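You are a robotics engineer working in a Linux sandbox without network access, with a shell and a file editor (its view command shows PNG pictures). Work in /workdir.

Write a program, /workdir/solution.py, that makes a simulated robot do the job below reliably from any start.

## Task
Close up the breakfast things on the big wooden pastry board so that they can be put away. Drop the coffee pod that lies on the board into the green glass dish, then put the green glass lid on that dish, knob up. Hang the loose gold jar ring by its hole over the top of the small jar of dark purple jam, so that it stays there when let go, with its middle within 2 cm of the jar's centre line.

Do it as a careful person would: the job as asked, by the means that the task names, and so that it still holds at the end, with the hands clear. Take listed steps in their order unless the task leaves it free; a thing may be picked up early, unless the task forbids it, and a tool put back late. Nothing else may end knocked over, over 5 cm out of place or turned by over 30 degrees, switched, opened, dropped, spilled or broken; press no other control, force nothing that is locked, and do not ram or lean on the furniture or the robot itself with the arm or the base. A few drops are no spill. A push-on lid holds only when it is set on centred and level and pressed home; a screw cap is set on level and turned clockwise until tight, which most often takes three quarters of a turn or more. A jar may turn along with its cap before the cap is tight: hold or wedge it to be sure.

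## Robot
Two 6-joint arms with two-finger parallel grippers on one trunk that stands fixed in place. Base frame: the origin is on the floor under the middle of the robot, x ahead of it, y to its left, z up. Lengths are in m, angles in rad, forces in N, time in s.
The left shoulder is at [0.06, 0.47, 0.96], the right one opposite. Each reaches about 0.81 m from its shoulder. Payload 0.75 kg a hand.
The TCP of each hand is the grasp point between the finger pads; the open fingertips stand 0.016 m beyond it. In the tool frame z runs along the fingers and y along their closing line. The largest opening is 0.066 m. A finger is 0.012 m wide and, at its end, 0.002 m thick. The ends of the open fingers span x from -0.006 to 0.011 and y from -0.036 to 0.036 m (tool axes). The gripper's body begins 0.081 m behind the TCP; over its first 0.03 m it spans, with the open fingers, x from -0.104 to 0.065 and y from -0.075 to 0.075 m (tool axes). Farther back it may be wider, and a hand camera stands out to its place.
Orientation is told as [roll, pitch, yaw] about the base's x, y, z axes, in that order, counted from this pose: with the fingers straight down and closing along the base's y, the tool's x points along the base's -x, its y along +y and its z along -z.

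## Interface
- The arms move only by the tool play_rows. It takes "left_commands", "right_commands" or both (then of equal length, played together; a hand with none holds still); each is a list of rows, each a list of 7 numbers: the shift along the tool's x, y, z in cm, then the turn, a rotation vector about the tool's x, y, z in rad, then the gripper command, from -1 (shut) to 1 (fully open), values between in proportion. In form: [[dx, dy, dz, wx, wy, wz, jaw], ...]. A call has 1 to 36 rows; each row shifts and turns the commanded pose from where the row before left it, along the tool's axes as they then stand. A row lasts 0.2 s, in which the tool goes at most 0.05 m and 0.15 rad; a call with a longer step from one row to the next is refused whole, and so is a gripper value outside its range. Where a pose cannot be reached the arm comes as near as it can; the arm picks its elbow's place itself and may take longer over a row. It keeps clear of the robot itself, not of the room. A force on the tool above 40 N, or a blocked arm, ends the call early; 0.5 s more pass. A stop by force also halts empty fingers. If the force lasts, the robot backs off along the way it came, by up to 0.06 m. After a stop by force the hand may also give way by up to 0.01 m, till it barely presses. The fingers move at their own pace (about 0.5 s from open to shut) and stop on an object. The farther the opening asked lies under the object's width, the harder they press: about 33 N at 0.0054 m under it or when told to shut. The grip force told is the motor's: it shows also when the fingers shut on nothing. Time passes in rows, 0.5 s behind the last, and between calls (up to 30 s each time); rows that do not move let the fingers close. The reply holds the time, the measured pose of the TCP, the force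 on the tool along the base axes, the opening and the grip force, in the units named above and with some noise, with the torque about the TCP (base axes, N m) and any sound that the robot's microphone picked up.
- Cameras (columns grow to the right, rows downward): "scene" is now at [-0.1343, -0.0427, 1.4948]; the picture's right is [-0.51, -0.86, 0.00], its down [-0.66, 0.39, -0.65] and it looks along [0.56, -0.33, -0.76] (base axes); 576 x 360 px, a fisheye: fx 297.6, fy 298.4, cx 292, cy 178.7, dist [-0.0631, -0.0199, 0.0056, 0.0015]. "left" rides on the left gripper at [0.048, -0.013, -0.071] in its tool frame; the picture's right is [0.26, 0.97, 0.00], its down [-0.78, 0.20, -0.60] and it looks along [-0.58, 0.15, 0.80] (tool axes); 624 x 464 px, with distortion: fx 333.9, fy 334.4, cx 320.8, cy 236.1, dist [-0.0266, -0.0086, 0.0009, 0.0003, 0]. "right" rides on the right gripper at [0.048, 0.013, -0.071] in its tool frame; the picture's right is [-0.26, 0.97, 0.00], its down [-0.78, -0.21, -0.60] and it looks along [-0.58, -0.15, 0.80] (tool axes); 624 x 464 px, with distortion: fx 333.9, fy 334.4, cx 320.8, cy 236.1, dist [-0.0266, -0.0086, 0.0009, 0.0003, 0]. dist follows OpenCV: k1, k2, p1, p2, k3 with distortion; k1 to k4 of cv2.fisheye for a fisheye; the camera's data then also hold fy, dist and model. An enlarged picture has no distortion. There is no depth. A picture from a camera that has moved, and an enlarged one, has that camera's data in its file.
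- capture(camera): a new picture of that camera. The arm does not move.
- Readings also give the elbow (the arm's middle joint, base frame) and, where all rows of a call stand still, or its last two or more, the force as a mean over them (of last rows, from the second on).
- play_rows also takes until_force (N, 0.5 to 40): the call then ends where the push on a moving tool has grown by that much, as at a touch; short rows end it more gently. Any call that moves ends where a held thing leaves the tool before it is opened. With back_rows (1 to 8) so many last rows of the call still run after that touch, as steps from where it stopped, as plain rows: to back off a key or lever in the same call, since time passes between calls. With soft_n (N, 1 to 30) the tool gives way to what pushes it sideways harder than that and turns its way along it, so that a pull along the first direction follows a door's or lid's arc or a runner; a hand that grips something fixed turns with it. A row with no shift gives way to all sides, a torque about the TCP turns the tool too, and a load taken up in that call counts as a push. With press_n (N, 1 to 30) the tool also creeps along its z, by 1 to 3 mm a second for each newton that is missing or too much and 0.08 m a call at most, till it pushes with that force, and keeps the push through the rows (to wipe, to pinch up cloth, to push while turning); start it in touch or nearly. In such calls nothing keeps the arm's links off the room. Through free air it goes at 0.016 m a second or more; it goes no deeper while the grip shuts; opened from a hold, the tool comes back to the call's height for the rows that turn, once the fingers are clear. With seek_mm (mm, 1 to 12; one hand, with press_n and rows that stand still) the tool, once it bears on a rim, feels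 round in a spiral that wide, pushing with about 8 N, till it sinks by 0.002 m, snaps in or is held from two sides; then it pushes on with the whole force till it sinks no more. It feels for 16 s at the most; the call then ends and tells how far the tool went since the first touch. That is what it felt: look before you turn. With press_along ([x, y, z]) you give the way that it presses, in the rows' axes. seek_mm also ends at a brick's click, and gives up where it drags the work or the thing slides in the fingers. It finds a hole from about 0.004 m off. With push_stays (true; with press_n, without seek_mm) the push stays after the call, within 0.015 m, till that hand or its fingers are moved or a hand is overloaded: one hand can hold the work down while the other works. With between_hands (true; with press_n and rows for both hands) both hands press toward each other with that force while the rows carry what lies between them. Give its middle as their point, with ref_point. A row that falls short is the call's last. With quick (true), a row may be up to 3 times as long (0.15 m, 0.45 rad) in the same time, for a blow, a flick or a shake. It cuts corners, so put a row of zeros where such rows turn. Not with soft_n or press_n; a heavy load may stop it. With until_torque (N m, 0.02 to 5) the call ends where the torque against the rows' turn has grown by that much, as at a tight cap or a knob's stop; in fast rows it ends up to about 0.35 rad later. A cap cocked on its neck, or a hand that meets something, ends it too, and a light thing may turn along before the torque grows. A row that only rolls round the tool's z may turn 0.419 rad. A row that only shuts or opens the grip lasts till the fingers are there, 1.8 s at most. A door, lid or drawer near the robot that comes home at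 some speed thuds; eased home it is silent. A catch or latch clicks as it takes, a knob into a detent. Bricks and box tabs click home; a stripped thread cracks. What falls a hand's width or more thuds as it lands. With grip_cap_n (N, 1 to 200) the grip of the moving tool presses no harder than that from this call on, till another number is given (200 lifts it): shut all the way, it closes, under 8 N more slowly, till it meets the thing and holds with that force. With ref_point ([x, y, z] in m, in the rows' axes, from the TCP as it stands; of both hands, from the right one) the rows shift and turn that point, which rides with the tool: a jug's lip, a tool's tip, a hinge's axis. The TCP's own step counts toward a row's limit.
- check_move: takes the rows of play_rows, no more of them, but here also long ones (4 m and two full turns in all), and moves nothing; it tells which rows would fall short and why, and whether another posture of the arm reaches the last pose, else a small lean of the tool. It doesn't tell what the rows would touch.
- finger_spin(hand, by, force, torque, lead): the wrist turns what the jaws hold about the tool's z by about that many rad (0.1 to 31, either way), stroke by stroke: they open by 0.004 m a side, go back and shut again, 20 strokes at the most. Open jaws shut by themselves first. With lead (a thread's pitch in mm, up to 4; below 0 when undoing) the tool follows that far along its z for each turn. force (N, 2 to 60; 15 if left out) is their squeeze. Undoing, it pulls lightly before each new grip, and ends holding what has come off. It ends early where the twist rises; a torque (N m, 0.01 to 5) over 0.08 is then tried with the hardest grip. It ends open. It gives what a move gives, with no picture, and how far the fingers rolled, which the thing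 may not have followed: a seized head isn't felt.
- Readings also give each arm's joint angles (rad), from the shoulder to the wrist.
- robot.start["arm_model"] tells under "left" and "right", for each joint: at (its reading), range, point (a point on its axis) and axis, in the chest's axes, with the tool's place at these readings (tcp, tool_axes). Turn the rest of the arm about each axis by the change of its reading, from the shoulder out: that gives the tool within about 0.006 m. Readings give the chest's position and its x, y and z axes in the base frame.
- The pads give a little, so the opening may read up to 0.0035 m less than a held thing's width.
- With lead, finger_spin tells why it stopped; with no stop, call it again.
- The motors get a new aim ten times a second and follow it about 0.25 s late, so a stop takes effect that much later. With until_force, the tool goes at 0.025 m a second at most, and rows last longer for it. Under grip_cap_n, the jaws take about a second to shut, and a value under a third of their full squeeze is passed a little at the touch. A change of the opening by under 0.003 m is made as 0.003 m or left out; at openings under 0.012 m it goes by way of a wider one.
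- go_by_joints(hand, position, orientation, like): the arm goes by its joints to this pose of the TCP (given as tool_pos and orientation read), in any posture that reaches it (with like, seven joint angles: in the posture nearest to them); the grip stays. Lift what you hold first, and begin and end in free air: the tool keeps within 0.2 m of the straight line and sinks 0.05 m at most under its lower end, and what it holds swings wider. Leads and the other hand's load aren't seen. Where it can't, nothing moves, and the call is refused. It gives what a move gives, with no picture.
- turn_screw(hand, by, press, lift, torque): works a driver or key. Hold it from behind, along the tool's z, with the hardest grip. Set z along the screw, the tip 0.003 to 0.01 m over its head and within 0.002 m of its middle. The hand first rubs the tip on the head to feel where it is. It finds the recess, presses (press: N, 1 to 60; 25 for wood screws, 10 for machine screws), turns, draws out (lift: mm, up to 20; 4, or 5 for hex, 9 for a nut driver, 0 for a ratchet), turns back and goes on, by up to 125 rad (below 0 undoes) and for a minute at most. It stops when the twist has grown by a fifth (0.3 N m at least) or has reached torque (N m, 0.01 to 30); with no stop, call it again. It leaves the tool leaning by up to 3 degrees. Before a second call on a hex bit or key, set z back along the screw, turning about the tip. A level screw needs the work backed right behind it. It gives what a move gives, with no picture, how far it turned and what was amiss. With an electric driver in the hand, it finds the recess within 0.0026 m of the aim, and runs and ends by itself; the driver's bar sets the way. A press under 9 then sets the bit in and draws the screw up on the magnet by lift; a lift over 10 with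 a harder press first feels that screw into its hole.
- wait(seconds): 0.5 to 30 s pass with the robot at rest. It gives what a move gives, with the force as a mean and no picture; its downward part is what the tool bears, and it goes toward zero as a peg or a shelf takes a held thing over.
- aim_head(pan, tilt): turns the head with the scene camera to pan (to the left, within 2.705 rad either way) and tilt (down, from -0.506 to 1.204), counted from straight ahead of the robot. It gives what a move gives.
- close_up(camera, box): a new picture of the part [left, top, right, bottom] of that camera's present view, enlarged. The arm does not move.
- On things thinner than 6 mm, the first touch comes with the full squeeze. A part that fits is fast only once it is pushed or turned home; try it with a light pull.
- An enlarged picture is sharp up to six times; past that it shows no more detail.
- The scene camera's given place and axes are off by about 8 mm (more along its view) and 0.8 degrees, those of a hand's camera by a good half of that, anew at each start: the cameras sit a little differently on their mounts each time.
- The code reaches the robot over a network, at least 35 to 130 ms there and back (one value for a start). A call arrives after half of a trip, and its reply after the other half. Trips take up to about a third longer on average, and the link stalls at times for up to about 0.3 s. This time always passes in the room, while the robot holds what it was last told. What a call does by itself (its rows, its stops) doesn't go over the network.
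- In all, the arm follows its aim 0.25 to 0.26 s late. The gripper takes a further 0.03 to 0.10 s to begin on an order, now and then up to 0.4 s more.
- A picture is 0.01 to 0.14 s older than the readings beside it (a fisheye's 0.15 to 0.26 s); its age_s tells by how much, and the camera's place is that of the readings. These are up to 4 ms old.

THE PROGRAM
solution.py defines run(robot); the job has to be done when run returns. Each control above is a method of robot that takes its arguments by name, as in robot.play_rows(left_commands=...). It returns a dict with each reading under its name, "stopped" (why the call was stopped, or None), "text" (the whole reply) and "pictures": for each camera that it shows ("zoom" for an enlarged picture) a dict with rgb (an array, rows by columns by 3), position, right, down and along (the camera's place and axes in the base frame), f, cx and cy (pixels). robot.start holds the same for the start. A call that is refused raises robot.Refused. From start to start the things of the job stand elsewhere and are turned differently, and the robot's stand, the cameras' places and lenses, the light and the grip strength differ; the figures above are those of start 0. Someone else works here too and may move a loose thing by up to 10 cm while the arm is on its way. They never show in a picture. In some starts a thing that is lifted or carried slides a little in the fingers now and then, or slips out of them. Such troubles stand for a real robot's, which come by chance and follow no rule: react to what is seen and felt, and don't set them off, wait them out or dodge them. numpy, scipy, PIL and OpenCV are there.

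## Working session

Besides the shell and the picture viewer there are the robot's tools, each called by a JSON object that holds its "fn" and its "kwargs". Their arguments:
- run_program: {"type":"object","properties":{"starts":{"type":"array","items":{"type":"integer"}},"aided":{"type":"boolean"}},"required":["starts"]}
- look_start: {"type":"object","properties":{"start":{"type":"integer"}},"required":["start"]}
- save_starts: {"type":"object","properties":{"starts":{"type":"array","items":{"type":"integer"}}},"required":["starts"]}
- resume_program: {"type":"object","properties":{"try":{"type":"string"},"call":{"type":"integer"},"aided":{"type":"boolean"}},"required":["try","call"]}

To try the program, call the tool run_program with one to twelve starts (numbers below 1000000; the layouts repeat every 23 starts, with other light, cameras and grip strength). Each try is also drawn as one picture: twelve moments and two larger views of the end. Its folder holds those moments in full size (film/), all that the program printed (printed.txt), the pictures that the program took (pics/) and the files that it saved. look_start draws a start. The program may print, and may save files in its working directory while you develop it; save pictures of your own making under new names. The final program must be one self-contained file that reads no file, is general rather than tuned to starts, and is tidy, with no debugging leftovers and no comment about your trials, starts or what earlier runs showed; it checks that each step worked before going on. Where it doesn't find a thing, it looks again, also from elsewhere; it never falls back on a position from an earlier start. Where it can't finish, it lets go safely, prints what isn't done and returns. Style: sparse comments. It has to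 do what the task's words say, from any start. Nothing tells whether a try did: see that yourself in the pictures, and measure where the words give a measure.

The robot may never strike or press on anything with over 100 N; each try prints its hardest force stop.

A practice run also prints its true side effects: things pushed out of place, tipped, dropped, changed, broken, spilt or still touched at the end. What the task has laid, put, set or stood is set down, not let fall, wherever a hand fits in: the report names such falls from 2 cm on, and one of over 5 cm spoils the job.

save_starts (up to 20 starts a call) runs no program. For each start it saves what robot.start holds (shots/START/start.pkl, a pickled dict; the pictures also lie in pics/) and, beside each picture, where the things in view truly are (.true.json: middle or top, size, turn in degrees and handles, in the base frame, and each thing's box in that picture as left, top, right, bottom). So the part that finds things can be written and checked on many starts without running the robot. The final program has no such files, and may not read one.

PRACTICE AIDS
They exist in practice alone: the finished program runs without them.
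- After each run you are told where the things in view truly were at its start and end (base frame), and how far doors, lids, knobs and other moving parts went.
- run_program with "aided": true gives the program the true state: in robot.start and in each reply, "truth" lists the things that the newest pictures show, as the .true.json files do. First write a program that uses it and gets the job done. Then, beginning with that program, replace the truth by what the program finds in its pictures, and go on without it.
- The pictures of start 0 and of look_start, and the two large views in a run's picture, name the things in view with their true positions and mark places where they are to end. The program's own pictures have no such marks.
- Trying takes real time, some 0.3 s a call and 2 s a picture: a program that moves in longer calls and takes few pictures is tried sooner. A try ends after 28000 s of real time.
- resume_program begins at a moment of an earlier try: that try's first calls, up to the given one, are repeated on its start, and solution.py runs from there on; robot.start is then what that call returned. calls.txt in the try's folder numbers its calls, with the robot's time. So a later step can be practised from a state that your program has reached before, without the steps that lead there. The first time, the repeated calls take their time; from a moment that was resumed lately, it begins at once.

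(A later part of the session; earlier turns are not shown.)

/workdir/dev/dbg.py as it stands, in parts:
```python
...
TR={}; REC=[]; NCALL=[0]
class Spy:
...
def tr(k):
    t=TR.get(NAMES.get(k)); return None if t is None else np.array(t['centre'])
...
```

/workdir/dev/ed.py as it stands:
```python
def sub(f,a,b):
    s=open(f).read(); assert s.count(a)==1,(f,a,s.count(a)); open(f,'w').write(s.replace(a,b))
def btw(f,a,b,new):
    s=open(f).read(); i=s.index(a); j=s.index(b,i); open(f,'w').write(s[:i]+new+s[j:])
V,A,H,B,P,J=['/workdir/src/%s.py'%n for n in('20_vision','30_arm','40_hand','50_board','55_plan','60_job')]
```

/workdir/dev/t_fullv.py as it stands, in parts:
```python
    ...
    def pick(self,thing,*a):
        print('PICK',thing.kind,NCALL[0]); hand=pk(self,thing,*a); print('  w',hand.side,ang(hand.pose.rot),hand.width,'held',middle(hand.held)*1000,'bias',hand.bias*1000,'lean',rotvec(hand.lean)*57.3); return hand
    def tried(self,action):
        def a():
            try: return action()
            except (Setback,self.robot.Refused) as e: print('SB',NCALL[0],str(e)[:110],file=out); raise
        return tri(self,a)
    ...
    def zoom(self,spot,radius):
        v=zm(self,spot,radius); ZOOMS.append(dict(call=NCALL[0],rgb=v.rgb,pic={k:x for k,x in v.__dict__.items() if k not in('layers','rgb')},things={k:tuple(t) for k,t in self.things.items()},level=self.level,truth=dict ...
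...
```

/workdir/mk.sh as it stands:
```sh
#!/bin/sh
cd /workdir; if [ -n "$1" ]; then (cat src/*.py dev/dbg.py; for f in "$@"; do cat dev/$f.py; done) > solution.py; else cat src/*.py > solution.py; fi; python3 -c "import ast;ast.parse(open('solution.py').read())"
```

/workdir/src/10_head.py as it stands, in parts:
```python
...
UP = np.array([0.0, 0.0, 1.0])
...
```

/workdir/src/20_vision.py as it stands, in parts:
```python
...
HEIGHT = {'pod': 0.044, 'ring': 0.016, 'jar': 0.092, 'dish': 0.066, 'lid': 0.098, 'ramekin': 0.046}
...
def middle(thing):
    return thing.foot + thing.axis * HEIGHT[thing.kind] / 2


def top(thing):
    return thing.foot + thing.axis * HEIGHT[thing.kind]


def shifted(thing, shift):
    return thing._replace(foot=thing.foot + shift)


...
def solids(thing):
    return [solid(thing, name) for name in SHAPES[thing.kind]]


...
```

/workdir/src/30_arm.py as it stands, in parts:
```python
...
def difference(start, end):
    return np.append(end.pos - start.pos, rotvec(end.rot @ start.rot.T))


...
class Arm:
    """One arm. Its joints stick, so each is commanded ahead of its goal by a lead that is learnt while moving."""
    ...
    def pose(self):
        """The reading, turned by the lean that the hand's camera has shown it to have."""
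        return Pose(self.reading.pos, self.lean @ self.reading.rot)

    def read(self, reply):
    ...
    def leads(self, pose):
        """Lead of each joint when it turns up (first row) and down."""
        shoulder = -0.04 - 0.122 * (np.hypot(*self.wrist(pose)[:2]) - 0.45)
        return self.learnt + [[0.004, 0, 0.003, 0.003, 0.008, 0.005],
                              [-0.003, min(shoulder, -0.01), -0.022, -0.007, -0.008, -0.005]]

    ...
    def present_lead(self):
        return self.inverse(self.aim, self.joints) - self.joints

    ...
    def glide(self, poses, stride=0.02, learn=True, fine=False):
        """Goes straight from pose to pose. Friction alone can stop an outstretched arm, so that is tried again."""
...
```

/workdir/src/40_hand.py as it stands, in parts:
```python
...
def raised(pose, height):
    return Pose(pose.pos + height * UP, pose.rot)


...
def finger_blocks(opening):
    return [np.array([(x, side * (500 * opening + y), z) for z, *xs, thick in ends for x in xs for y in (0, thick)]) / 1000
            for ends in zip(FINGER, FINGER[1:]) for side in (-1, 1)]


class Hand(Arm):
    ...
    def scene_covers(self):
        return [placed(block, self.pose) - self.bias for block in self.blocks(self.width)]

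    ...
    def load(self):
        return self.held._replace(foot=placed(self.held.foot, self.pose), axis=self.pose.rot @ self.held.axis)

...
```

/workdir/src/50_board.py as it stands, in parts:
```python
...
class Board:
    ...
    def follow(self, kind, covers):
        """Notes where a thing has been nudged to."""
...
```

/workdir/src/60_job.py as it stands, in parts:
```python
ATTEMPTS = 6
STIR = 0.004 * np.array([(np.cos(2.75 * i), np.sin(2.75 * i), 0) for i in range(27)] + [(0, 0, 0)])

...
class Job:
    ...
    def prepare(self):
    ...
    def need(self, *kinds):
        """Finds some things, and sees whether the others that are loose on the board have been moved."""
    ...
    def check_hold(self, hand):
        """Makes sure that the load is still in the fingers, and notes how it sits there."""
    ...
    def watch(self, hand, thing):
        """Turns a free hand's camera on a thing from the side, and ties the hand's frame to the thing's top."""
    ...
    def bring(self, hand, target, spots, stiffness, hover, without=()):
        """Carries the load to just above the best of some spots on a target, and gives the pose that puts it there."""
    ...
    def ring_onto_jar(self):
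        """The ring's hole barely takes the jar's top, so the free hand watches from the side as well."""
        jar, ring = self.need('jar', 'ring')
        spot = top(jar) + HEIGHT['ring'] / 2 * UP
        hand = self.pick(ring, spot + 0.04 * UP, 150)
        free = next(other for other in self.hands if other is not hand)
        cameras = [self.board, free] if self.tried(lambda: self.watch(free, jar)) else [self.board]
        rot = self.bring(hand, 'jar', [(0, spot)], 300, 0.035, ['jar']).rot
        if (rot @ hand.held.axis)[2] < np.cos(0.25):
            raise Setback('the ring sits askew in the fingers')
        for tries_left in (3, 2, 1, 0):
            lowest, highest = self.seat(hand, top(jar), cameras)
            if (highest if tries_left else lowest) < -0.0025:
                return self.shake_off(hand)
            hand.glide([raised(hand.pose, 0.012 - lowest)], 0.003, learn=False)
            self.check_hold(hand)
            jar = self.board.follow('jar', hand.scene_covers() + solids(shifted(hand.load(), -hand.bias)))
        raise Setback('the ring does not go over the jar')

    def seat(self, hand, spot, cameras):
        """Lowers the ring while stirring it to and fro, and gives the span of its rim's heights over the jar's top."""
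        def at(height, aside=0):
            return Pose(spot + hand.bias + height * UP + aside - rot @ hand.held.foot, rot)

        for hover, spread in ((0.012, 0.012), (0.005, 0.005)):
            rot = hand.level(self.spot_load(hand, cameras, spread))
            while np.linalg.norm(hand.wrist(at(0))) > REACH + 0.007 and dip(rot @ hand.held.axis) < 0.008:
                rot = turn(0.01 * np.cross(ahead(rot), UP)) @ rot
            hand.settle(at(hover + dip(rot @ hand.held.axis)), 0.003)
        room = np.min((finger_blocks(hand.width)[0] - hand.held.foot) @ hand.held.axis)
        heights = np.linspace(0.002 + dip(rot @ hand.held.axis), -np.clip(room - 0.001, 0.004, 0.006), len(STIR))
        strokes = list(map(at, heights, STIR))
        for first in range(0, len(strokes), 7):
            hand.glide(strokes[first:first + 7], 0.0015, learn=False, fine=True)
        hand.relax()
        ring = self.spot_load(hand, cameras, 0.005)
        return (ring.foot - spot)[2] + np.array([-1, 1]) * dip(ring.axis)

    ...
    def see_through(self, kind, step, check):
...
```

```bash
cd /workdir; grep -v '^ *F ' runs/062_start17/log.txt | sed -n '/glide 267/,/glide 325/p' | grep -v 'glide 2[89]\|glide 30[0-8]' | sed 's/  */ /g' | cut -c1-150; sed -n '274,279p;315,319p' runs/062_start17/calls.txt
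```

```text
 glide 267 [1.7 0.2 2.2] dj [ 5. -7. -54. -5.] lead [ -2.4 -23. -9.3 -1. ] L [ -2.1 -55.9 -2.1 -27.1] el 1.05
 glide 269 [ 2. -2.3 2.5] dj [ 9. -5. -3. 0.] lead [-11.8 -4.1 4.9 -7. ] L [ -2.1 -56.1 -2.1 -27.1] el 1.05
 glide 271 [2.2 3.3 1.1] dj [0. 5. 7. 8.] lead [-11.9 3.8 -5.9 -11.6] L [ -2.1 -56.1 -2.1 -27.1] el 1.05
 glide 273 [ 0.9 2.3 -1.4] dj [ 2. 14. -7. -22.] lead [-13.8 3.8 11.3 -13.5] L [ -2.1 -56.1 -2.1 -27.1] el 1.07
 glide 275 [ 2. -0.6 4.3] dj [ 7. -24. 24. 35.] lead [-20.7 23.5 8.3 -19.3] L [ -2.1 -56.4 -2.1 -27.1] el 1.04
 48 scene ring mid=[ 561.3 28.2 1030.6] ax=[-1.4 1.1] sc=0.58 err=[ -0.7 1.2 -11.4] ttilt=4 d [-0.2 -0.5 -1.9]
 49 scene ring mid=[ 562.3 30.8 1034.2] ax=[-1.4 1.2] sc=0.60 err=[-0.7 3.8 -8.8] ttilt=4 d [1.5 2.6 3. ]
 glide 279 [ 1.8 -1. 9.3] dj [ 2. -54. -29. 30.] lead [-58.7 1.4 -0.4 -4. ] L [ -2.1 -56.5 -2.1 -27.1] el 0.97
 50 hand ring mid=[ 568.5 30.6 1056.1] ax=[-0.7 3.1] sc=0.76 err=[ 3.5 4.6 -1.9] ttilt=5 d [ 1. -0.2 1.1]
 51 scene ring mid=[ 563.2 27. 1051.2] ax=[-2. 5.9] sc=0.71 err=[-1.8 1. -6.8] ttilt=5 d [-1.2 -0.4 -0. ]
 52 scene ring mid=[ 564.6 37.6 1047.5] ax=[0.6 3.2] sc=0.72 err=[ -0.4 11.6 -10.5] ttilt=5 d [ 1.1 10.7 -3.5]
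 53 scene ring mid=[ 562.9 25.7 1040.8] ax=[-1.6 1.4] sc=0.63 err=[-1.1 1.7 -6.2] ttilt=1 d [ 0.6 -0.7 1.2]
 54 scene ring mid=[ 563.4 27. 1039.5] ax=[-0.7 -1.7] sc=0.73 err=[-0.6 3. -7.5] ttilt=1 d [ 0.6 1.2 -1.1]
 55 scene ring mid=[ 561.9 27. 1027.2] ax=[-0.2 1.7] sc=0.64 err=[-0.1 1. -6.8] ttilt=0 d [-0.1 -0.3 0.4]
 56 scene ring mid=[ 561.7 27.8 1027.9] ax=[0.3 0. ] sc=0.70 err=[-0.3 1.8 -6.1] ttilt=0 d [-0.3 0.7 0.8]
 57 hand ring mid=[ 567.8 31. 1050.5] ax=[-1.4 0. ] sc=0.63 err=[ 3.8 5. -1.5] ttilt=1 d [-0.1 0.4 0.2]
 58 scene ring mid=[ 564.2 27.5 1044.7] ax=[-1.2 1.4] sc=0.62 err=[ 0.2 1.5 -7.3] ttilt=1 d [ 1.1 -0.3 -1.2]
 59 scene ring mid=[ 564. 30.3 1044.2] ax=[-0.2 -1.1] sc=0.75 err=[ 0. 4.3 -7.8] ttilt=1 d [ 0.5 2.8 -1. ]
 60 scene ring mid=[ 558.2 27.6 1041.2] ax=[-0.6 1.4] sc=0.64 err=[-0.8 1.6 -6.8] ttilt=0 d [-0.1 -0.7 0.2]
 61 scene ring mid=[ 558.4 28.7 1040.7] ax=[ 0.2 -1.3] sc=0.75 err=[-0.6 2.7 -7.3] ttilt=0 d [ 0.1 1.1 -0.4]
 glide 310 [2.7 0.3 0.6] dj [ 9. -5. 10. -1.] lead [-16.8 2. -4.2 -11.3] L [ -8.3 -54.6 2.9 -13.8] el 0.95
 glide 312 [1.4 1.3 0.5] dj [ 2. 0. -5. 3.] lead [-19.2 8.9 -2.3 -10.8] L [ -8.3 -54.7 2.9 -13.8] el 0.95
 glide 314 [ 0.4 -0.1 2.2] dj [ 5. -9. -7. -2.] lead [-25.1 23.8 10. -25.1] L [ -8.3 -54.8 2.9 -13.8] el 0.94
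 glide 316 [ 1.5 -0.1 7.1] dj [ 4. -21. 14. 35.] lead [-24.8 27.8 12.2 -20.8] L [ -8.3 -54.9 2.9 -13.8] el 0.92
 62 scene ring mid=[ 561.8 27.7 1033.7] ax=[0.6 1.2] sc=0.67 err=[-1.2 1.7 -8.3] ttilt=1 d [-0.8 0.2 -0.8]
 63 scene ring mid=[ 562.4 29. 1034.3] ax=[ 0.7 -1.4] sc=0.73 err=[-0.6 3. -7.7] ttilt=1 d [0.4 1.4 0.6]
 glide 320 [ 2.5 -0.6 1. ] dj [ 12. -44. -21. 27.] lead [-19.9 9.9 10.2 -7.4] L [ -8.3 -55.2 2.9 -13.8] el 0.86
 64 hand ring mid=[ 569.8 29.6 1046.6] ax=[0.7 0.3] sc=0.67 err=[ 4.8 3.6 -1.4] ttilt=0 d [ 0.7 -1. -0.5]
 65 scene ring mid=[ 565.1 27. 1040.8] ax=[0. 0.9] sc=0.64 err=[ 0.1 1. -7.2] ttilt=0 d [-0.2 0.7 0.1]
 66 scene ring mid=[ 565.2 29.1 1040.3] ax=[ 0.5 -1.8] sc=0.72 err=[ 0.2 3.1 -7.7] ttilt=0 d [ 0. 2.1 -0.4]
 glide 325 [ 0.9 -0.3 1. ] dj [-22. 46. 19. -30.] lead [-57.7 10.5 11.1 -6. ] L [ -8.3 -56.8 8.2 -13.8] el 0.91
274 287.5 s play_rows
275 288.4 s play_rows
276 289.2 s play_rows
277 289.3 s close_up
278 289.4 s close_up
279 290.8 s play_rows
315 374.3 s play_rows
316 375.7 s play_rows
317 376.5 s play_rows
318 376.5 s close_up
319 376.7 s close_up
```

```bash
cd /workdir; cat > /tmp/e6.py <<'EOF'
exec(open('/workdir/dev/ed.py').read())
sub(J,"STIR = 0.004 * np.array(","STIR_RADII = (0.004, 0.0055, 0.0055, 0.0045)\nSTIR = np.array(")
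sub(J,"""        for tries_left in (3, 2, 1, 0):
            lowest, highest = self.seat(hand, top(jar), cameras)
            if (highest if tries_left else lowest) < -0.0025:
""","""        for tries, radius in enumerate(STIR_RADII, 1):
            lowest, highest = self.seat(hand, top(jar), radius, cameras)
            if (highest if tries < len(STIR_RADII) else lowest) < -0.0025:
""")
sub(J,"def seat(self, hand, spot, cameras)","def seat(self, hand, spot, radius, cameras)")
sub(J,"map(at, heights, STIR)","map(at, heights, radius * STIR)")
EOF
python3 /tmp/e6.py; cat > dev/t_exp.py <<'EOF'
import sys
def ring_exp(self):
    jar, ring = self.need('jar', 'ring')
    spot = top(jar) + HEIGHT['ring'] / 2 * UP
    hand = self.pick(ring, spot + 0.04 * UP, 150)
    free = next(other for other in self.hands if other is not hand)
    cameras = [self.board, free] if self.tried(lambda: self.watch(free, jar)) else [self.board]
    self.bring(hand, 'jar', [(0, spot)], 300, 0.035, ['jar'])
    for radius in (0.004,0.006)*4:
        j0=tr('jar')
        lowest, highest = self.seat(hand, top(jar), radius, cameras)
        t=(tr('ring')-tr('jar'))*1000-[2,0,54]
        print('r%d %d,%d,%d|%d h%.0f j%d'%(radius*1000,*t.round(),TR['jar ring']['tilt'],highest*1000,np.linalg.norm(tr('jar')-j0)*1000),end='; ',file=OUT)
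        hand.glide([raised(hand.pose, 0.012 - lowest)], 0.003, learn=False)
        self.check_hold(hand)
        jar = self.board.follow('jar', hand.scene_covers() + solids(shifted(hand.load(), -hand.bias)))
        if (hand.pose.rot@hand.held.axis)[2]<np.cos(0.2): break
def run(robot):
    global VERB,OUT
    OUT=sys.stdout; sys.stdout=open('log.txt','w'); VERB=False
    job=Job(Spy(robot)); job.prepare()
    job.see_through('lid', job.lid_onto_dish, job.lid_is_on)
    try: ring_exp(job)
    except Setback as e: print(str(e)[:80],file=OUT)
    sys.stdout=OUT
EOF
./mk.sh t_exp
```

```text
(no output)
```

{"fn": "run_program", "kwargs": {"starts": [17,11,13,88,42,40], "aided": true}}

```text
start 17: the program ran to its end; ended at 79 s after 86 calls; force stops 0; side effects: jar band was dropped, not set down; picture: runs/063_start17/film.png
truly, at the start (base frame, m): coffee pod middle [0.464, 0.135, 0.956], turned 0.0 degrees; candy dish middle [0.484, -0.085, 0.967], turned 0.0 degrees; candy dish lid middle [0.484, -0.235, 0.983], turned 0.0 degrees; jar ring middle [0.466, 0.04, 0.942], turned 0.0 degrees; preserve jar middle [0.559, 0.03, 0.98], turned 0.0 degrees
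truly, at the end (base frame, m): coffee pod middle [0.464, 0.135, 0.956], turned 0.0 degrees; candy dish middle [0.484, -0.085, 0.967], turned 0.0 degrees; candy dish lid middle [0.485, -0.083, 1.049], turned 41.0 degrees; jar ring middle [0.486, 0.041, 0.942], turned 13.0 degrees; preserve jar middle [0.559, 0.03, 0.98], turned 0.0 degrees; ramekin middle [0.554, 0.145, 0.957], turned 0.0 degrees; pastry board middle [0.804, -0.048, 0.922], turned -1.0 degrees
truly, parts that move: island top drawer slides from 0 (shut) to 410 (open) mm: 0 at the start, 0 to 0 on the way, 0 at the end
the left arm was stopped: stopped in row 8 (left hand): the held thing left the

start 11: the program ran to its end; ended at 496 s after 269 calls; force stops 0; side effects: jar band is still touched; picture: runs/063_start11/film.png
truly, at the start (base frame, m): coffee pod middle [0.489, 0.185, 0.956], turned 0.0 degrees; candy dish middle [0.509, -0.035, 0.967], turned 0.0 degrees; candy dish lid middle [0.509, -0.185, 0.983], turned 0.0 degrees; jar ring middle [0.491, 0.09, 0.942], turned 0.0 degrees; preserve jar middle [0.584, 0.08, 0.98], turned 0.0 degrees; ramekin middle [0.579, 0.195, 0.957], turned 0.0 degrees
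truly, at the end (base frame, m): coffee pod middle [0.489, 0.185, 0.956], turned 0.0 degrees; candy dish middle [0.509, -0.035, 0.967], turned 0.0 degrees; candy dish lid middle [0.507, -0.034, 1.049], turned 33.0 degrees; jar ring middle [0.594, 0.085, 1.046], turned -35.0 degrees; preserve jar middle [0.595, 0.083, 0.98], turned 21.0 degrees; ramekin middle [0.579, 0.195, 0.957], turned 0.0 degrees; pastry board middle [0.829, 0.002, 0.922], turned -1.0 degrees
truly, parts that move: island top drawer slides from 0 (shut) to 410 (open) mm: 0 at the start, 0 to 0 on the way, 0 at the end
r4 -2,0,-5|1 h-5 j1; r6 -4,0,0|2 h-1 j4; r4 -3,-1,4|2 h4 j2; r6 3,-3,3|2 h2 j3; r4 1,1,4|1 h3 j0; r6 -5,1,0|2 h0 j6; r4 0,-2,-4|2 h-4 j5; r6 -3,2,-2|11 h1 j4;

start 13: the program ran to its end; ended at 496 s after 265 calls; force stops 0; side effects: jar band is still touched; picture: runs/063_start13/film.png
truly, at the start (base frame, m): coffee pod middle [0.474, 0.185, 0.956], turned 0.0 degrees; candy dish middle [0.494, -0.035, 0.967], turned 0.0 degrees; candy dish lid middle [0.494, -0.185, 0.983], turned 0.0 degrees; jar ring middle [0.476, 0.09, 0.942], turned 0.0 degrees; preserve jar middle [0.569, 0.08, 0.98], turned 0.0 degrees; ramekin middle [0.564, 0.195, 0.957], turned 0.0 degrees
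truly, at the end (base frame, m): coffee pod middle [0.474, 0.185, 0.956], turned 0.0 degrees; candy dish middle [0.494, -0.035, 0.967], turned 0.0 degrees; candy dish lid middle [0.49, -0.035, 1.049], turned 33.0 degrees; jar ring middle [0.583, 0.071, 1.055], turned -32.0 degrees; preserve jar middle [0.58, 0.065, 0.98], turned 16.0 degrees; ramekin middle [0.564, 0.195, 0.957], turned 0.0 degrees; pastry board middle [0.814, 0.002, 0.922], turned -1.0 degrees
truly, parts that move: island top drawer slides from 0 (shut) to 410 (open) mm: 0 at the start, 0 to 0 on the way, 0 at the end
r4 -2,1,-8|1 h-7 j2; r6 -2,1,-7|2 h-6 j3; r4 -1,0,0|2 h-0 j2; r6 2,-2,8|2 h8 j0; r4 -1,0,-1|2 h-1 j1; r6 -4,6,1|4 h-1 j7; r4 -2,1,-1|4 h-1 j2; r6 1,5,-1|4 h-2 j4;

start 88: the program ran to its end; ended at 505 s after 272 calls; force stops 0; side effects: jar band is still touched; picture: runs/063_start88/film.png
truly, at the start (base frame, m): coffee pod middle [0.555, 0.159, 0.956], turned 0.0 degrees; candy dish middle [0.575, -0.061, 0.967], turned 0.0 degrees; candy dish lid middle [0.575, -0.211, 0.983], turned 0.0 degrees; jar ring middle [0.557, 0.064, 0.942], turned 0.0 degrees; preserve jar middle [0.65, 0.054, 0.98], turned 0.0 degrees
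truly, at the end (base frame, m): coffee pod middle [0.555, 0.159, 0.956], turned 0.0 degrees; candy dish middle [0.575, -0.061, 0.967], turned 0.0 degrees; candy dish lid middle [0.574, -0.063, 1.049], turned 24.0 degrees; jar ring middle [0.651, 0.065, 1.055], turned -21.0 degrees; preserve jar middle [0.643, 0.067, 0.98], turned -15.0 degrees; ramekin middle [0.645, 0.169, 0.957], turned 0.0 degrees; pastry board middle [0.895, -0.024, 0.922], turned -1.0 degrees
truly, parts that move: island top drawer slides from 0 (shut) to 410 (open) mm: 0 at the start, 0 to 0 on the way, 0 at the end
r4 1,-1,-6|2 h-8 j2; r6 1,-2,-3|4 h-4 j5; r4 2,-2,1|3 h-1 j4; r6 2,-2,-3|6 h-4 j2; r4 0,-1,-4|6 h-4 j5; r6 0,0,-1|6 h-2 j3; r4 1,-1,-2|6 h-2 j1; r6 6,-2,-1|13 h-8 j7;

start 42: the program ran to its end; ended at 139 s after 127 calls; force stops 0; side effects: jar band is still touched; picture: runs/063_start42/film.png
truly, at the start (base frame, m): coffee pod middle [0.555, 0.159, 0.956], turned 0.0 degrees; candy dish middle [0.575, -0.061, 0.967], turned 0.0 degrees; candy dish lid middle [0.575, -0.211, 0.983], turned 0.0 degrees; jar ring middle [0.557, 0.064, 0.942], turned 0.0 degrees; preserve jar middle [0.65, 0.054, 0.98], turned 0.0 degrees
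truly, at the end (base frame, m): coffee pod middle [0.555, 0.159, 0.956], turned 0.0 degrees; candy dish middle [0.575, -0.061, 0.967], turned 0.0 degrees; candy dish lid middle [0.577, -0.065, 1.049], turned 12.0 degrees; jar ring middle [0.654, 0.056, 1.045], turned -20.0 degrees; preserve jar middle [0.653, 0.054, 0.98], turned -1.0 degrees; ramekin middle [0.645, 0.169, 0.957], turned 0.0 degrees; pastry board middle [0.895, -0.024, 0.922], turned -1.0 degrees
truly, parts that move: island top drawer slides from 0 (shut) to 410 (open) mm: 0 at the start, 0 to 0 on the way, 0 at the end
r4 -1,1,-4|13 h-3 j3;

start 40: the program ran to its end; ended at 169 s after 121 calls; force stops 0; side effects: jar band is still touched; picture: runs/063_start40/film.png
truly, at the start (base frame, m): coffee pod middle [0.464, 0.135, 0.956], turned 0.0 degrees; candy dish middle [0.484, -0.085, 0.967], turned 0.0 degrees; candy dish lid middle [0.484, -0.235, 0.983], turned 0.0 degrees; jar ring middle [0.466, 0.04, 0.942], turned 0.0 degrees; preserve jar middle [0.559, 0.03, 0.98], turned 0.0 degrees
truly, at the end (base frame, m): coffee pod middle [0.464, 0.135, 0.956], turned 0.0 degrees; candy dish middle [0.484, -0.085, 0.967], turned 0.0 degrees; candy dish lid middle [0.482, -0.085, 1.049], turned 11.0 degrees; jar ring middle [0.563, 0.027, 1.055], turned -33.0 degrees; preserve jar middle [0.563, 0.024, 0.98], turned -13.0 degrees; ramekin middle [0.554, 0.145, 0.957], turned 0.0 degrees; pastry board middle [0.804, -0.048, 0.922], turned -1.0 degrees
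truly, parts that move: island top drawer slides from 0 (shut) to 410 (open) mm: 0 at the start, 0 to 0 on the way, 0 at the end
r4 -3,-4,1|1 h2 j1; r6 -3,3,-4|14 h-3 j6;
```

```bash
cd /workdir; cat > /tmp/t2.py <<'EOF'
import glob,re,numpy as np
np.set_printoptions(precision=1,suppress=True,linewidth=200)
for f in sorted(glob.glob('/workdir/runs/059*/log.txt')+glob.glob('/workdir/runs/06[12]*/log.txt')):
    R=[]; prev=None
    for l in open(f):
        if 'glide' in l and ' dj ' in l:
            n=int(l.split()[1]); v=[np.array(x.split(),float) for x in re.findall(r'\[([^\]]*)\]',l)]
            el=float(l.split()[-1])
            R.append((n,*v[0],*v[1],*v[2],el))
    R=np.array(R)
    # free-air moves: elbow moved > 25 mrad
    s=f[-19:-8]
    for sg in (1,-1):
        for ss in (1,-1):
            m=(R[:,5]*sg>25)&(R[:,4]*ss>4)&(R[:,-1]<1.4)
            s+=f' | e{sg:+d}s{ss:+d} '+' '.join('%.0f/%.0f'%(a,b) for a,b in zip(R[m,8],R[m,9]))
    print(s)
EOF
python3 /tmp/t2.py
```

```text
059_start11 | e+1s+1 -5/-4 | e+1s-1 -41/-9 -42/-13 -48/8 | e-1s+1 -3/-17 | e-1s-1 -45/-22 -44/-19 -44/-19
059_start19 | e+1s+1 -9/-16 | e+1s-1 -54/8 -52/-3 25/-100 -52/-9 -9/-75 18/-69 | e-1s+1 -14/-5 -18/5 -24/15 1/-32 25/-82 -4/-20 -17/5 -27/63 | e-1s-1 -29/-31
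061_start19 | e+1s+1  | e+1s-1 -57/12 | e-1s+1 -13/-10 -22/13 | e-1s-1 
061_start35 | e+1s+1 -8/11 | e+1s-1  | e-1s+1 -4/-11 | e-1s-1 
061_start42 | e+1s+1  | e+1s-1 -58/7 -52/5 -51/5 | e-1s+1 -7/-16 -9/-10 | e-1s-1 -48/-17
061_start58 | e+1s+1 -12/9 | e+1s-1  | e-1s+1 -10/-12 | e-1s-1 
061_start65 | e+1s+1  | e+1s-1 -54/0 | e-1s+1 -5/-20 -8/-18 | e-1s-1 
061_start88 | e+1s+1  | e+1s-1 -47/-13 | e-1s+1 -2/-31 -11/-12 -8/-17 | e-1s-1 
062_start16 | e+1s+1  | e+1s-1  | e-1s+1 -8/-10 | e-1s-1 
062_start17 | e+1s+1 -2/-5 | e+1s-1 -52/2 -58/10 -53/1 -51/4 -45/-10 | e-1s+1 -3/-26 -12/-8 -20/10 -26/22 -17/5 -15/3 | e-1s-1 
062_start18 | e+1s+1  | e+1s-1 -51/1 -47/-5 | e-1s+1 -2/-21 3/-32 -5/-13 | e-1s-1 
062_start22 | e+1s+1  | e+1s-1 -48/2 | e-1s+1 1/-30 -10/-8 | e-1s-1 
```

```bash
cd /workdir; python3 - <<'EOF'
s=open('dev/t_exp.py').read()
s=s.replace("(0.004,0.006)*4","(0.004,)*6")
s=s.replace("def run(robot):","""_trc=Arm.trace
def _trace(s,p,stride,learn,fine):
    j=s.joints; _trc(s,p,stride,learn,fine)
    if s.held and s.held.kind=='ring' and JOB:
        JOB[0].board.zoom(middle(s.load())-s.bias,0.1); j_=JOB[0].board.things['jar']
        print('F' if fine else 'c','err',difference(p[-1],s.pose)[:3]*1000,'est',(s.load().foot-s.bias-top(j_))*1000,'tru',(tr('ring')-tr('jar'))*1000-[2,0,54],TR['jar ring']['tilt'],'jar',tr('jar')*1000,TR['preserve jar']['tilt'],'lead',s.present_lead()[:5]*1000,'L',s.leads(s.pose)[:,1:3].T.ravel()*1000,'room %.1f'%(1000*np.min((finger_blocks(s.width)[0] - s.held.foot) @ s.held.axis)))
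Arm.trace=_trace; JOB=[]
def run(robot):""")
s=s.replace("job.prepare()","job.prepare(); JOB.append(job)").replace("    job.see_through('lid', job.lid_onto_dish, job.lid_is_on)\n","")
s=s.replace("        hand.glide([raised(hand.pose, 0.012","        print('RESULT',t,highest*1000)\n        hand.glide([raised(hand.pose, 0.012")
open('dev/t_exp.py','w').write(s)
EOF
./mk.sh t_exp
```

```text
(no output)
```

{"fn": "run_program", "kwargs": {"starts": [11,13,40], "aided": true}}

```text
start 11: the program ran to its end; ended at 306 s after 215 calls; force stops 0; side effects: jar band is still touched; picture: runs/064_start11/film.png
truly, at the start (base frame, m): coffee pod middle [0.489, 0.185, 0.956], turned 0.0 degrees; candy dish middle [0.509, -0.035, 0.967], turned 0.0 degrees; candy dish lid middle [0.509, -0.185, 0.983], turned 0.0 degrees; jar ring middle [0.491, 0.09, 0.942], turned 0.0 degrees; preserve jar middle [0.584, 0.08, 0.98], turned 0.0 degrees; ramekin middle [0.579, 0.195, 0.957], turned 0.0 degrees
truly, at the end (base frame, m): coffee pod middle [0.489, 0.185, 0.956], turned 0.0 degrees; candy dish middle [0.509, -0.035, 0.967], turned 0.0 degrees; candy dish lid middle [0.509, -0.185, 0.983], turned 0.0 degrees; jar ring middle [0.583, 0.087, 1.048], turned -22.0 degrees; preserve jar middle [0.58, 0.089, 0.98], turned -4.0 degrees; ramekin middle [0.579, 0.195, 0.957], turned 0.0 degrees; pastry board middle [0.829, 0.002, 0.922], turned -1.0 degrees
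truly, parts that move: island top drawer slides from 0 (shut) to 410 (open) mm: 0 at the start, 0 to 0 on the way, 0 at the end
r4 0,-1,-6|1 h-6 j2; r4 0,-2,-6|1 h-6 j1; r4 0,-2,-2|0 h-1 j1; r4 0,-1,-5|2 h-5 j1; r4 1,-1,-2|5 h-1 j1; r4 0,-2,-6|0 h-6 j2;

start 13: the program ran to its end; ended at 310 s after 216 calls; force stops 0; side effects: jar band is still touched; picture: runs/064_start13/film.png
truly, at the start (base frame, m): coffee pod middle [0.474, 0.185, 0.956], turned 0.0 degrees; candy dish middle [0.494, -0.035, 0.967], turned 0.0 degrees; candy dish lid middle [0.494, -0.185, 0.983], turned 0.0 degrees; jar ring middle [0.476, 0.09, 0.942], turned 0.0 degrees; preserve jar middle [0.569, 0.08, 0.98], turned 0.0 degrees; ramekin middle [0.564, 0.195, 0.957], turned 0.0 degrees
truly, at the end (base frame, m): coffee pod middle [0.474, 0.185, 0.956], turned 0.0 degrees; candy dish middle [0.494, -0.035, 0.967], turned 0.0 degrees; candy dish lid middle [0.494, -0.185, 0.983], turned 0.0 degrees; jar ring middle [0.564, 0.085, 1.044], turned -32.0 degrees; preserve jar middle [0.562, 0.088, 0.98], turned -14.0 degrees; ramekin middle [0.564, 0.195, 0.957], turned 0.0 degrees; pastry board middle [0.814, 0.002, 0.922], turned -1.0 degrees
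truly, parts that move: island top drawer slides from 0 (shut) to 410 (open) mm: 0 at the start, 0 to 0 on the way, 0 at the end
r4 0,-1,-8|0 h-6 j1; r4 1,-3,-6|1 h-5 j3; r4 0,-2,-7|0 h-7 j1; r4 1,-2,-8|1 h-6 j1; r4 1,-2,-6|1 h-4 j1; r4 0,-3,-7|1 h-6 j1;

start 40: the program ran to its end; ended at 45 s after 61 calls; force stops 0; side effects: none; picture: runs/064_start40/film.png
truly, at the start (base frame, m): coffee pod middle [0.464, 0.135, 0.956], turned 0.0 degrees; candy dish middle [0.484, -0.085, 0.967], turned 0.0 degrees; candy dish lid middle [0.484, -0.235, 0.983], turned 0.0 degrees; jar ring middle [0.466, 0.04, 0.942], turned 0.0 degrees; preserve jar middle [0.559, 0.03, 0.98], turned 0.0 degrees
truly, at the end (base frame, m): coffee pod middle [0.464, 0.135, 0.956], turned 0.0 degrees; candy dish middle [0.484, -0.085, 0.967], turned 0.0 degrees; candy dish lid middle [0.484, -0.235, 0.983], turned 0.0 degrees; jar ring middle [0.606, -0.021, 0.942], turned -162.0 degrees; preserve jar middle [0.559, 0.03, 0.98], turned 0.0 degrees; ramekin middle [0.554, 0.145, 0.957], turned 0.0 degrees; pastry board middle [0.804, -0.048, 0.922], turned -1.0 degrees
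truly, parts that move: island top drawer slides from 0 (shut) to 410 (open) mm: 0 at the start, 0 to 0 on the way, 0 at the end
the left arm was stopped: stopped in row 2 (left hand): the held thing left the
```

```bash
cd /workdir; tail -8 runs/064_start40/log.txt | sed 's/  */ /g' | cut -c1-220; tail -12 runs/064_start40/calls.txt; tail -5 runs/063_start17/calls.txt; echo; grep -v '^ *F [0-9]' runs/064_start11/log.txt | sed 's/  */ /g' | cut -c1-190 | head -44
```

```text
c err [ 1.3 -0.4 -0.4] est [-94.5 13.3 -70.9] tru [-87. 16. -71.] 2 jar [559. 30. 980.] 0 lead [ -0.2 -46.3 -13.5 -0.5 5.3] L [ -5.5 -45.7 2.1 -13. ] room 9.8
c err [-0.7 -0.3 -3.1] est [-0.8 -0. 31.7] tru [ 2. 5. 19.] 5 jar [559. 30. 980.] 0 lead [-4.1 -9.3 -9.8 15.5 -5.7] L [ -8.1 -48.6 2.1 -10.8] room 8.8
c err [-0.1 0.3 -2.5] est [-0.4 0.5 32.5] tru [ 3. 6. 20.] 5 jar [559. 30. 980.] 0 lead [ -2.1 -52.8 6.7 10.3 -11.5] L [ -8.1 -51.5 5.3 -10.8] room 8.8
c err [ 0.9 -0.3 -1. ] est [ 0.8 -0.2 10.9] tru [ 0. -2. 11.] 1 jar [559. 30. 980.] 0 lead [ -2.1 -14.1 14.6 16.5 -15.8] L [-12.3 -51.8 11.8 -10.8] room 14.3
 !! 61 play_rows stopped in row 2 (left hand): the held thing left the tool; the commanded pose is now the 
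50 41.7 s play_rows
51 41.7 s close_up
52 41.8 s capture
53 41.9 s close_up
54 42.1 s close_up
55 42.1 s close_up
56 42.3 s close_up
57 43.5 s play_rows
58 43.6 s close_up
59 43.6 s close_up
60 43.8 s close_up
61 45.5 s play_rows
82 76.1 s capture
83 76.3 s close_up
84 76.4 s close_up
85 76.5 s close_up
86 79.2 s play_rows

c err [-0.8 1.5 -1.2] est [-96.7 16.6 -73.2] tru [-86. 22. -69.] 8 jar [584. 80. 980.] 0 lead [ -3.3 -39.3 -20.2 -2. 5.9] L [ -5.8 -40.3 1.8 -18.1] room 10.1
c err [ 1.2 0.7 -1. ] est [ 1.3 0.7 33.9] tru [ 2. -1. 40.] 1 jar [584. 80. 980.] 0 lead [ -2.2 -8.9 -15.9 0.9 5.5] L [ -8. -45.9 1.8 -16.6] room 7.2
c err [-0.5 0.3 -1.6] est [-0.7 0.5 33.3] tru [ 0. -2. 39.] 1 jar [584. 80. 980.] 0 lead [ 2.8 -49. 5.9 0.1 -4. ] L [ -8. -48. 4.7 -16.6] room 7.2
c err [-0.9 0.8 -2.2] est [-0.9 0.8 9.8] tru [-1. 0. 10.] 0 jar [584. 80. 980.] 0 lead [ 2.4 -41.5 -13.8 -2.1 3.9] L [ -8. -43.4 -8.3 -16.6] room 7.4
c err [-0.5 0.3 2.5] est [-0.4 0.4 7.4] tru [0. 0. 8.] 1 jar [584. 80. 980.] 0 lead [ 1.5 -5. -5.5 1. -4.2] L [ -5.9 -43.4 -6.3 -16.6] room 7.4
F err [ 1.2 0.1 -0.5] est [-1.6 -2.8 -0.3] tru [-1. -3. 0.] 0 jar [584. 80. 980.] 0 lead [ 3. -9.5 -0.3 -0.2 -4.4] L [ -5.9 -43.6 -6.3 -16.6] room 7.4
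F err [2. 3.8 0.1] est [ 0.6 0.3 -2. ] tru [ 0. -1. -2.] 1 jar [585. 81. 980.] 0 lead [ 7.4 -10.4 -2.4 4.2 -10.3] L [ -5.9 -43.6 -6.3 -16.6] room 7.4
F err [-0.2 2.7 -1.2] est [-0.1 -1.1 -5.4] tru [ 1. -2. -6.] 1 jar [583. 80. 981.] 1 lead [ 3.9 -10.9 -4.4 4.9 -15.9] L [ -5.9 -43.6 -6.3 -16.6] room 7.4
F err [ 0.9 0.9 -0.7] est [ 0.9 1.1 -6.9] tru [ 0. -2. -6.] 1 jar [585. 82. 980.] 0 lead [ 2.4 -11.9 -6.9 5.8 -1.6] L [ -5.9 -43.7 -6.3 -16.6] room 7.4
RESULT [ 0. -1. -6.] -5.998928475356862
c err [-0.7 0.6 -1.7] est [ 0.3 2.1 10.8] tru [-1. -1. 11.] 1 jar [585. 82. 980.] 0 lead [ -0.4 -8.5 -13.5 4.7 -4.8] L [ -5.9 -43.7 -6.3 -16.6] room 7.4
c err [-0.4 0.9 -0.9] est [-0.6 1. 11.1] tru [-1. 0. 11.] 1 jar [585. 82. 980.] 0 lead [ -1.1 -6.3 -16. -2.4 -0.9] L [ -6.2 -43.9 -6.3 -16.2] room 7.6
c err [0.7 0.3 0.4] est [0.7 0.3 5.3] tru [ 1. -1. 6.] 1 jar [585. 82. 980.] 0 lead [ 2.4 -47.1 1. 1.4 -8.3] L [ -6.2 -46.1 -1.2 -16.2] room 7.6
F err [ 0.4 0.8 -0.4] est [-2.5 -1.8 -0.3] tru [-2. -3. 0.] 1 jar [585. 82. 980.] 0 lead [ 2.9 -16.8 -4.8 4.2 3.6] L [ -6.2 -46.1 -1.2 -16.2] room 7.6
F err [-0.2 0.3 2.2] est [-1.8 -3.3 0.3] tru [-2. -4. 1.] 0 jar [585. 82. 980.] 0 lead [ 2.7 -18.1 9.7 -0.3 -19.2] L [ -6.2 -46.2 -1.2 -16.2] room 7.6
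F err [0.5 1.9 1.1] est [ 0.8 -2.1 -2.9] tru [ 1. -2. -3.] 0 jar [585. 81. 981.] 1 lead [ 3.7 -17.3 2. 6.7 -13.1] L [ -6.2 -46.2 -1.2 -16.2] room 7.6
F err [-0.2 -0.2 -0. ] est [-0.4 0.1 -6.3] tru [ 1. -2. -6.] 1 jar [584. 83. 980.] 0 lead [ 0.6 -18.5 1.7 3.3 -10.6] L [ -6.2 -46.2 -1.2 -16.2] room 7.6
RESULT [ 0. -2. -6.] -5.593651850098301
c err [-0.7 0.6 -0.1] est [-0.7 0.8 12.7] tru [ 0. -1. 13.] 1 jar [584. 83. 980.] 0 lead [ -0.8 -2.8 -21.6 5.7 1.2] L [ -6.2 -46.2 -1.2 -16.2] room 7.6
c err [-0.8 0.6 -0.4] est [-0.8 0.8 11.4] tru [-1. -1. 12.] 1 jar [584. 83. 980.] 0 lead [ -3.5 -42.3 -8.2 6.1 -5.2] L [ -6.2 -43.4 -6.1 -16.2] room 7.5
c err [-0.4 0.7 -1. ] est [-0.3 0.8 3.8] tru [-1. 0. 4.] 1 jar [584. 83. 980.] 0 lead [ -4.2 -37.9 -17.3 11.3 1.7] L [ -6.2 -43.3 -14. -16.2] room 7.5
F err [ 0.6 -0.9 3.3] est [-2. -3.7 3.4] tru [-2. -5. 4.] 0 jar [584. 83. 980.] 0 lead [ 0.8 -16.7 -7.7 4.4 2.5] L [ -6.2 -43.3 -14. -16.2] room 7.5
F err [-0.9 -1.4 3.3] est [-2.2 -5.1 1.3] tru [-2. -6. 2.] 1 jar [584. 83. 980.] 0 lead [ -1.5 -16.7 -4. 5.3 -9.1] L [ -6.2 -43.3 -14. -16.2] room 7.5
F err [ 0.9 -0.5 8.8] est [ 1.6 -4.8 4.9] tru [ 1. -6. 5.] 1 jar [584. 84. 980.] 0 lead [ 1.1 -17.5 12.5 6. -16.6] L [ -6.2 -43.3 -14. -16.2] room 7.5
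F err [-0.5 -0.5 4.6] est [-0.5 -0.7 -1.2] tru [ 0. -2. -2.] 0 jar [583. 84. 981.] 1 lead [ 2.7 -13.9 -6.6 2.5 -6.3] L [ -6.2 -43.3 -14. -16.2] room 7.5
RESULT [ 0. -2. -2.] -1.0767612219199065
c err [-0.3 0.2 -1.4] est [-0.2 -0.4 10.8] tru [ 0. -2. 11.] 0 jar [583. 84. 980.] 0 lead [ 1.3 -5.6 -20.9 0.4 2.8] L [ -6.2 -43.3 -14. -16.2] room 7.5
c err [1.4 0.3 1.8] est [ 1.4 0.1 14.1] tru [ 1. -1. 15.] 1 jar [583. 84. 980.] 0 lead [ 0.4 -46.3 -4. -1.3 -4.2] L [ -6.2 -45.4 -7. -16.2] room 7.9
c err [ 0.9 -0.1 3.5] est [ 1. -0.1 8.5] tru [ 0. -1. 9.] 0 jar [583. 84. 980.] 0 lead [ 3. -49.4 10.9 0.6 -15.1] L [ -6.2 -48.2 5.6 -16.2] room 7.9
c err [-0.2 -0.6 -1.5] est [-0.2 -0.5 3.4] tru [-1. -1. 4.] 0 jar [583. 84. 980.] 0 lead [ 1.3 -50.8 6.4 2.8 -12.8] L [ -6.2 -50. 6.1 -16.2] room 7.9
F err [ 0.3 1.8 -0.2] est [-2.6 -0.9 -0.2] tru [-4. -2. 0.] 1 jar [583. 84. 980.] 0 lead [ 3.1 -18.8 6.3 5.3 -4.1] L [ -6.2 -50. 6.1 -16.2] room 7.9
F err [0.3 0.8 1.9] est [-1.2 -2.9 0.1] tru [-2. -4. 0.] 1 jar [583. 84. 980.] 0 lead [ 4.1 -16.9 8.5 -3.5 -14.7] L [ -6.2 -50. 6.1 -16.2] room 7.9
F err [ 1.4 2.8 -1. ] est [ 1.9 -1.3 -5. ] tru [ 1. -3. -5.] 3 jar [583. 85. 981.] 2 lead [ 6.6 -14.9 -0.8 0.8 -6.9] L [ -6.2 -49.9 6.1 -16.2] room 7.9
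F err [-0.4 1.5 0.2] est [-0.4 1.5 -5.8] tru [-1. -1. -5.] 2 jar [583. 86. 980.] 1 lead [ 3.8 -10.9 0.9 -0.9 -13.2] L [ -6.2 -49.8 6.1 -16.2] room 7.9
RESULT [ 0. -1. -5.] -5.3578199043756305
c err [-0.2 -0.1 -0.6] est [ 0.9 0.7 12.1] tru [ 0. -1. 13.] 2 jar [583. 85. 980.] 0 lead [ 0.2 -2.9 -25.2 3.4 9.7] L [ -6.2 -49.8 6.1 -16.2] room 7.9
c err [0.3 0.6 0.2] est [ 0.3 0.6 12.1] tru [ 0. 0. 12.] 0 jar [583. 85. 980.] 0 lead [ 2.7 -5.7 -16.5 0.7 0.9] L [ -5.8 -50.7 6.1 -16.4] room 7.5
c err [-1. 1. -0.7] est [-1. 1.1 4.2] tru [-1. 1. 5.] 0 jar [583. 85. 980.] 0 lead [ 2.8 -45.2 -4.9 2.4 -9.3] L [ -5.8 -46.9 -1.6 -16.4] room 7.5
F err [ 0. 1.4 -0.4] est [-2.8 -1.5 -0.1] tru [-3. -2. 0.] 1 jar [583. 85. 980.] 0 lead [ 4.8 -16.6 -4.4 -1.6 -0.7] L [ -5.8 -46.9 -1.6 -16.4] room 7.5
F err [2.2 3. 1.2] est [ 1. -0.8 -0.6] tru [ 0. -2. 0.] 0 jar [583. 86. 980.] 0 lead [ 9.1 -16.6 1.8 -2.4 -11.8] L [ -5.8 -46.9 -1.6 -16.4] room 7.5
F err [2.7 3.4 1.5] est [ 3.4 -0.9 -2.3] tru [ 3. -2. -1.] 3 jar [582. 86. 980.] 0 lead [ 9.4 -16.2 0.9 -0.1 -8.8] L [ -5.8 -46.9 -1.6 -16.4] room 7.5
F err [-0.1 1.3 2.6] est [ 0.2 1. -3.2] tru [ 0. -1. -2.] 5 jar [583. 87. 980.] 1 lead [ 3.9 -10.4 -4.4 2.4 -9.9] L [ -5.8 -46.8 -1.6 -16.4] room 7.5
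RESULT [ 1. -1. -2.] -1.0078614920979243
c err [-0.2 -0.5 -1.5] est [ 0.5 0.5 12.2] tru [ 0. -2. 11.] 3 jar [583. 87. 980.] 0 lead [ 2.4 -6.9 -18.9 -4.2 2.8] L [ -5.8 -46.8 -1.6 -16.4] room 7.5
```

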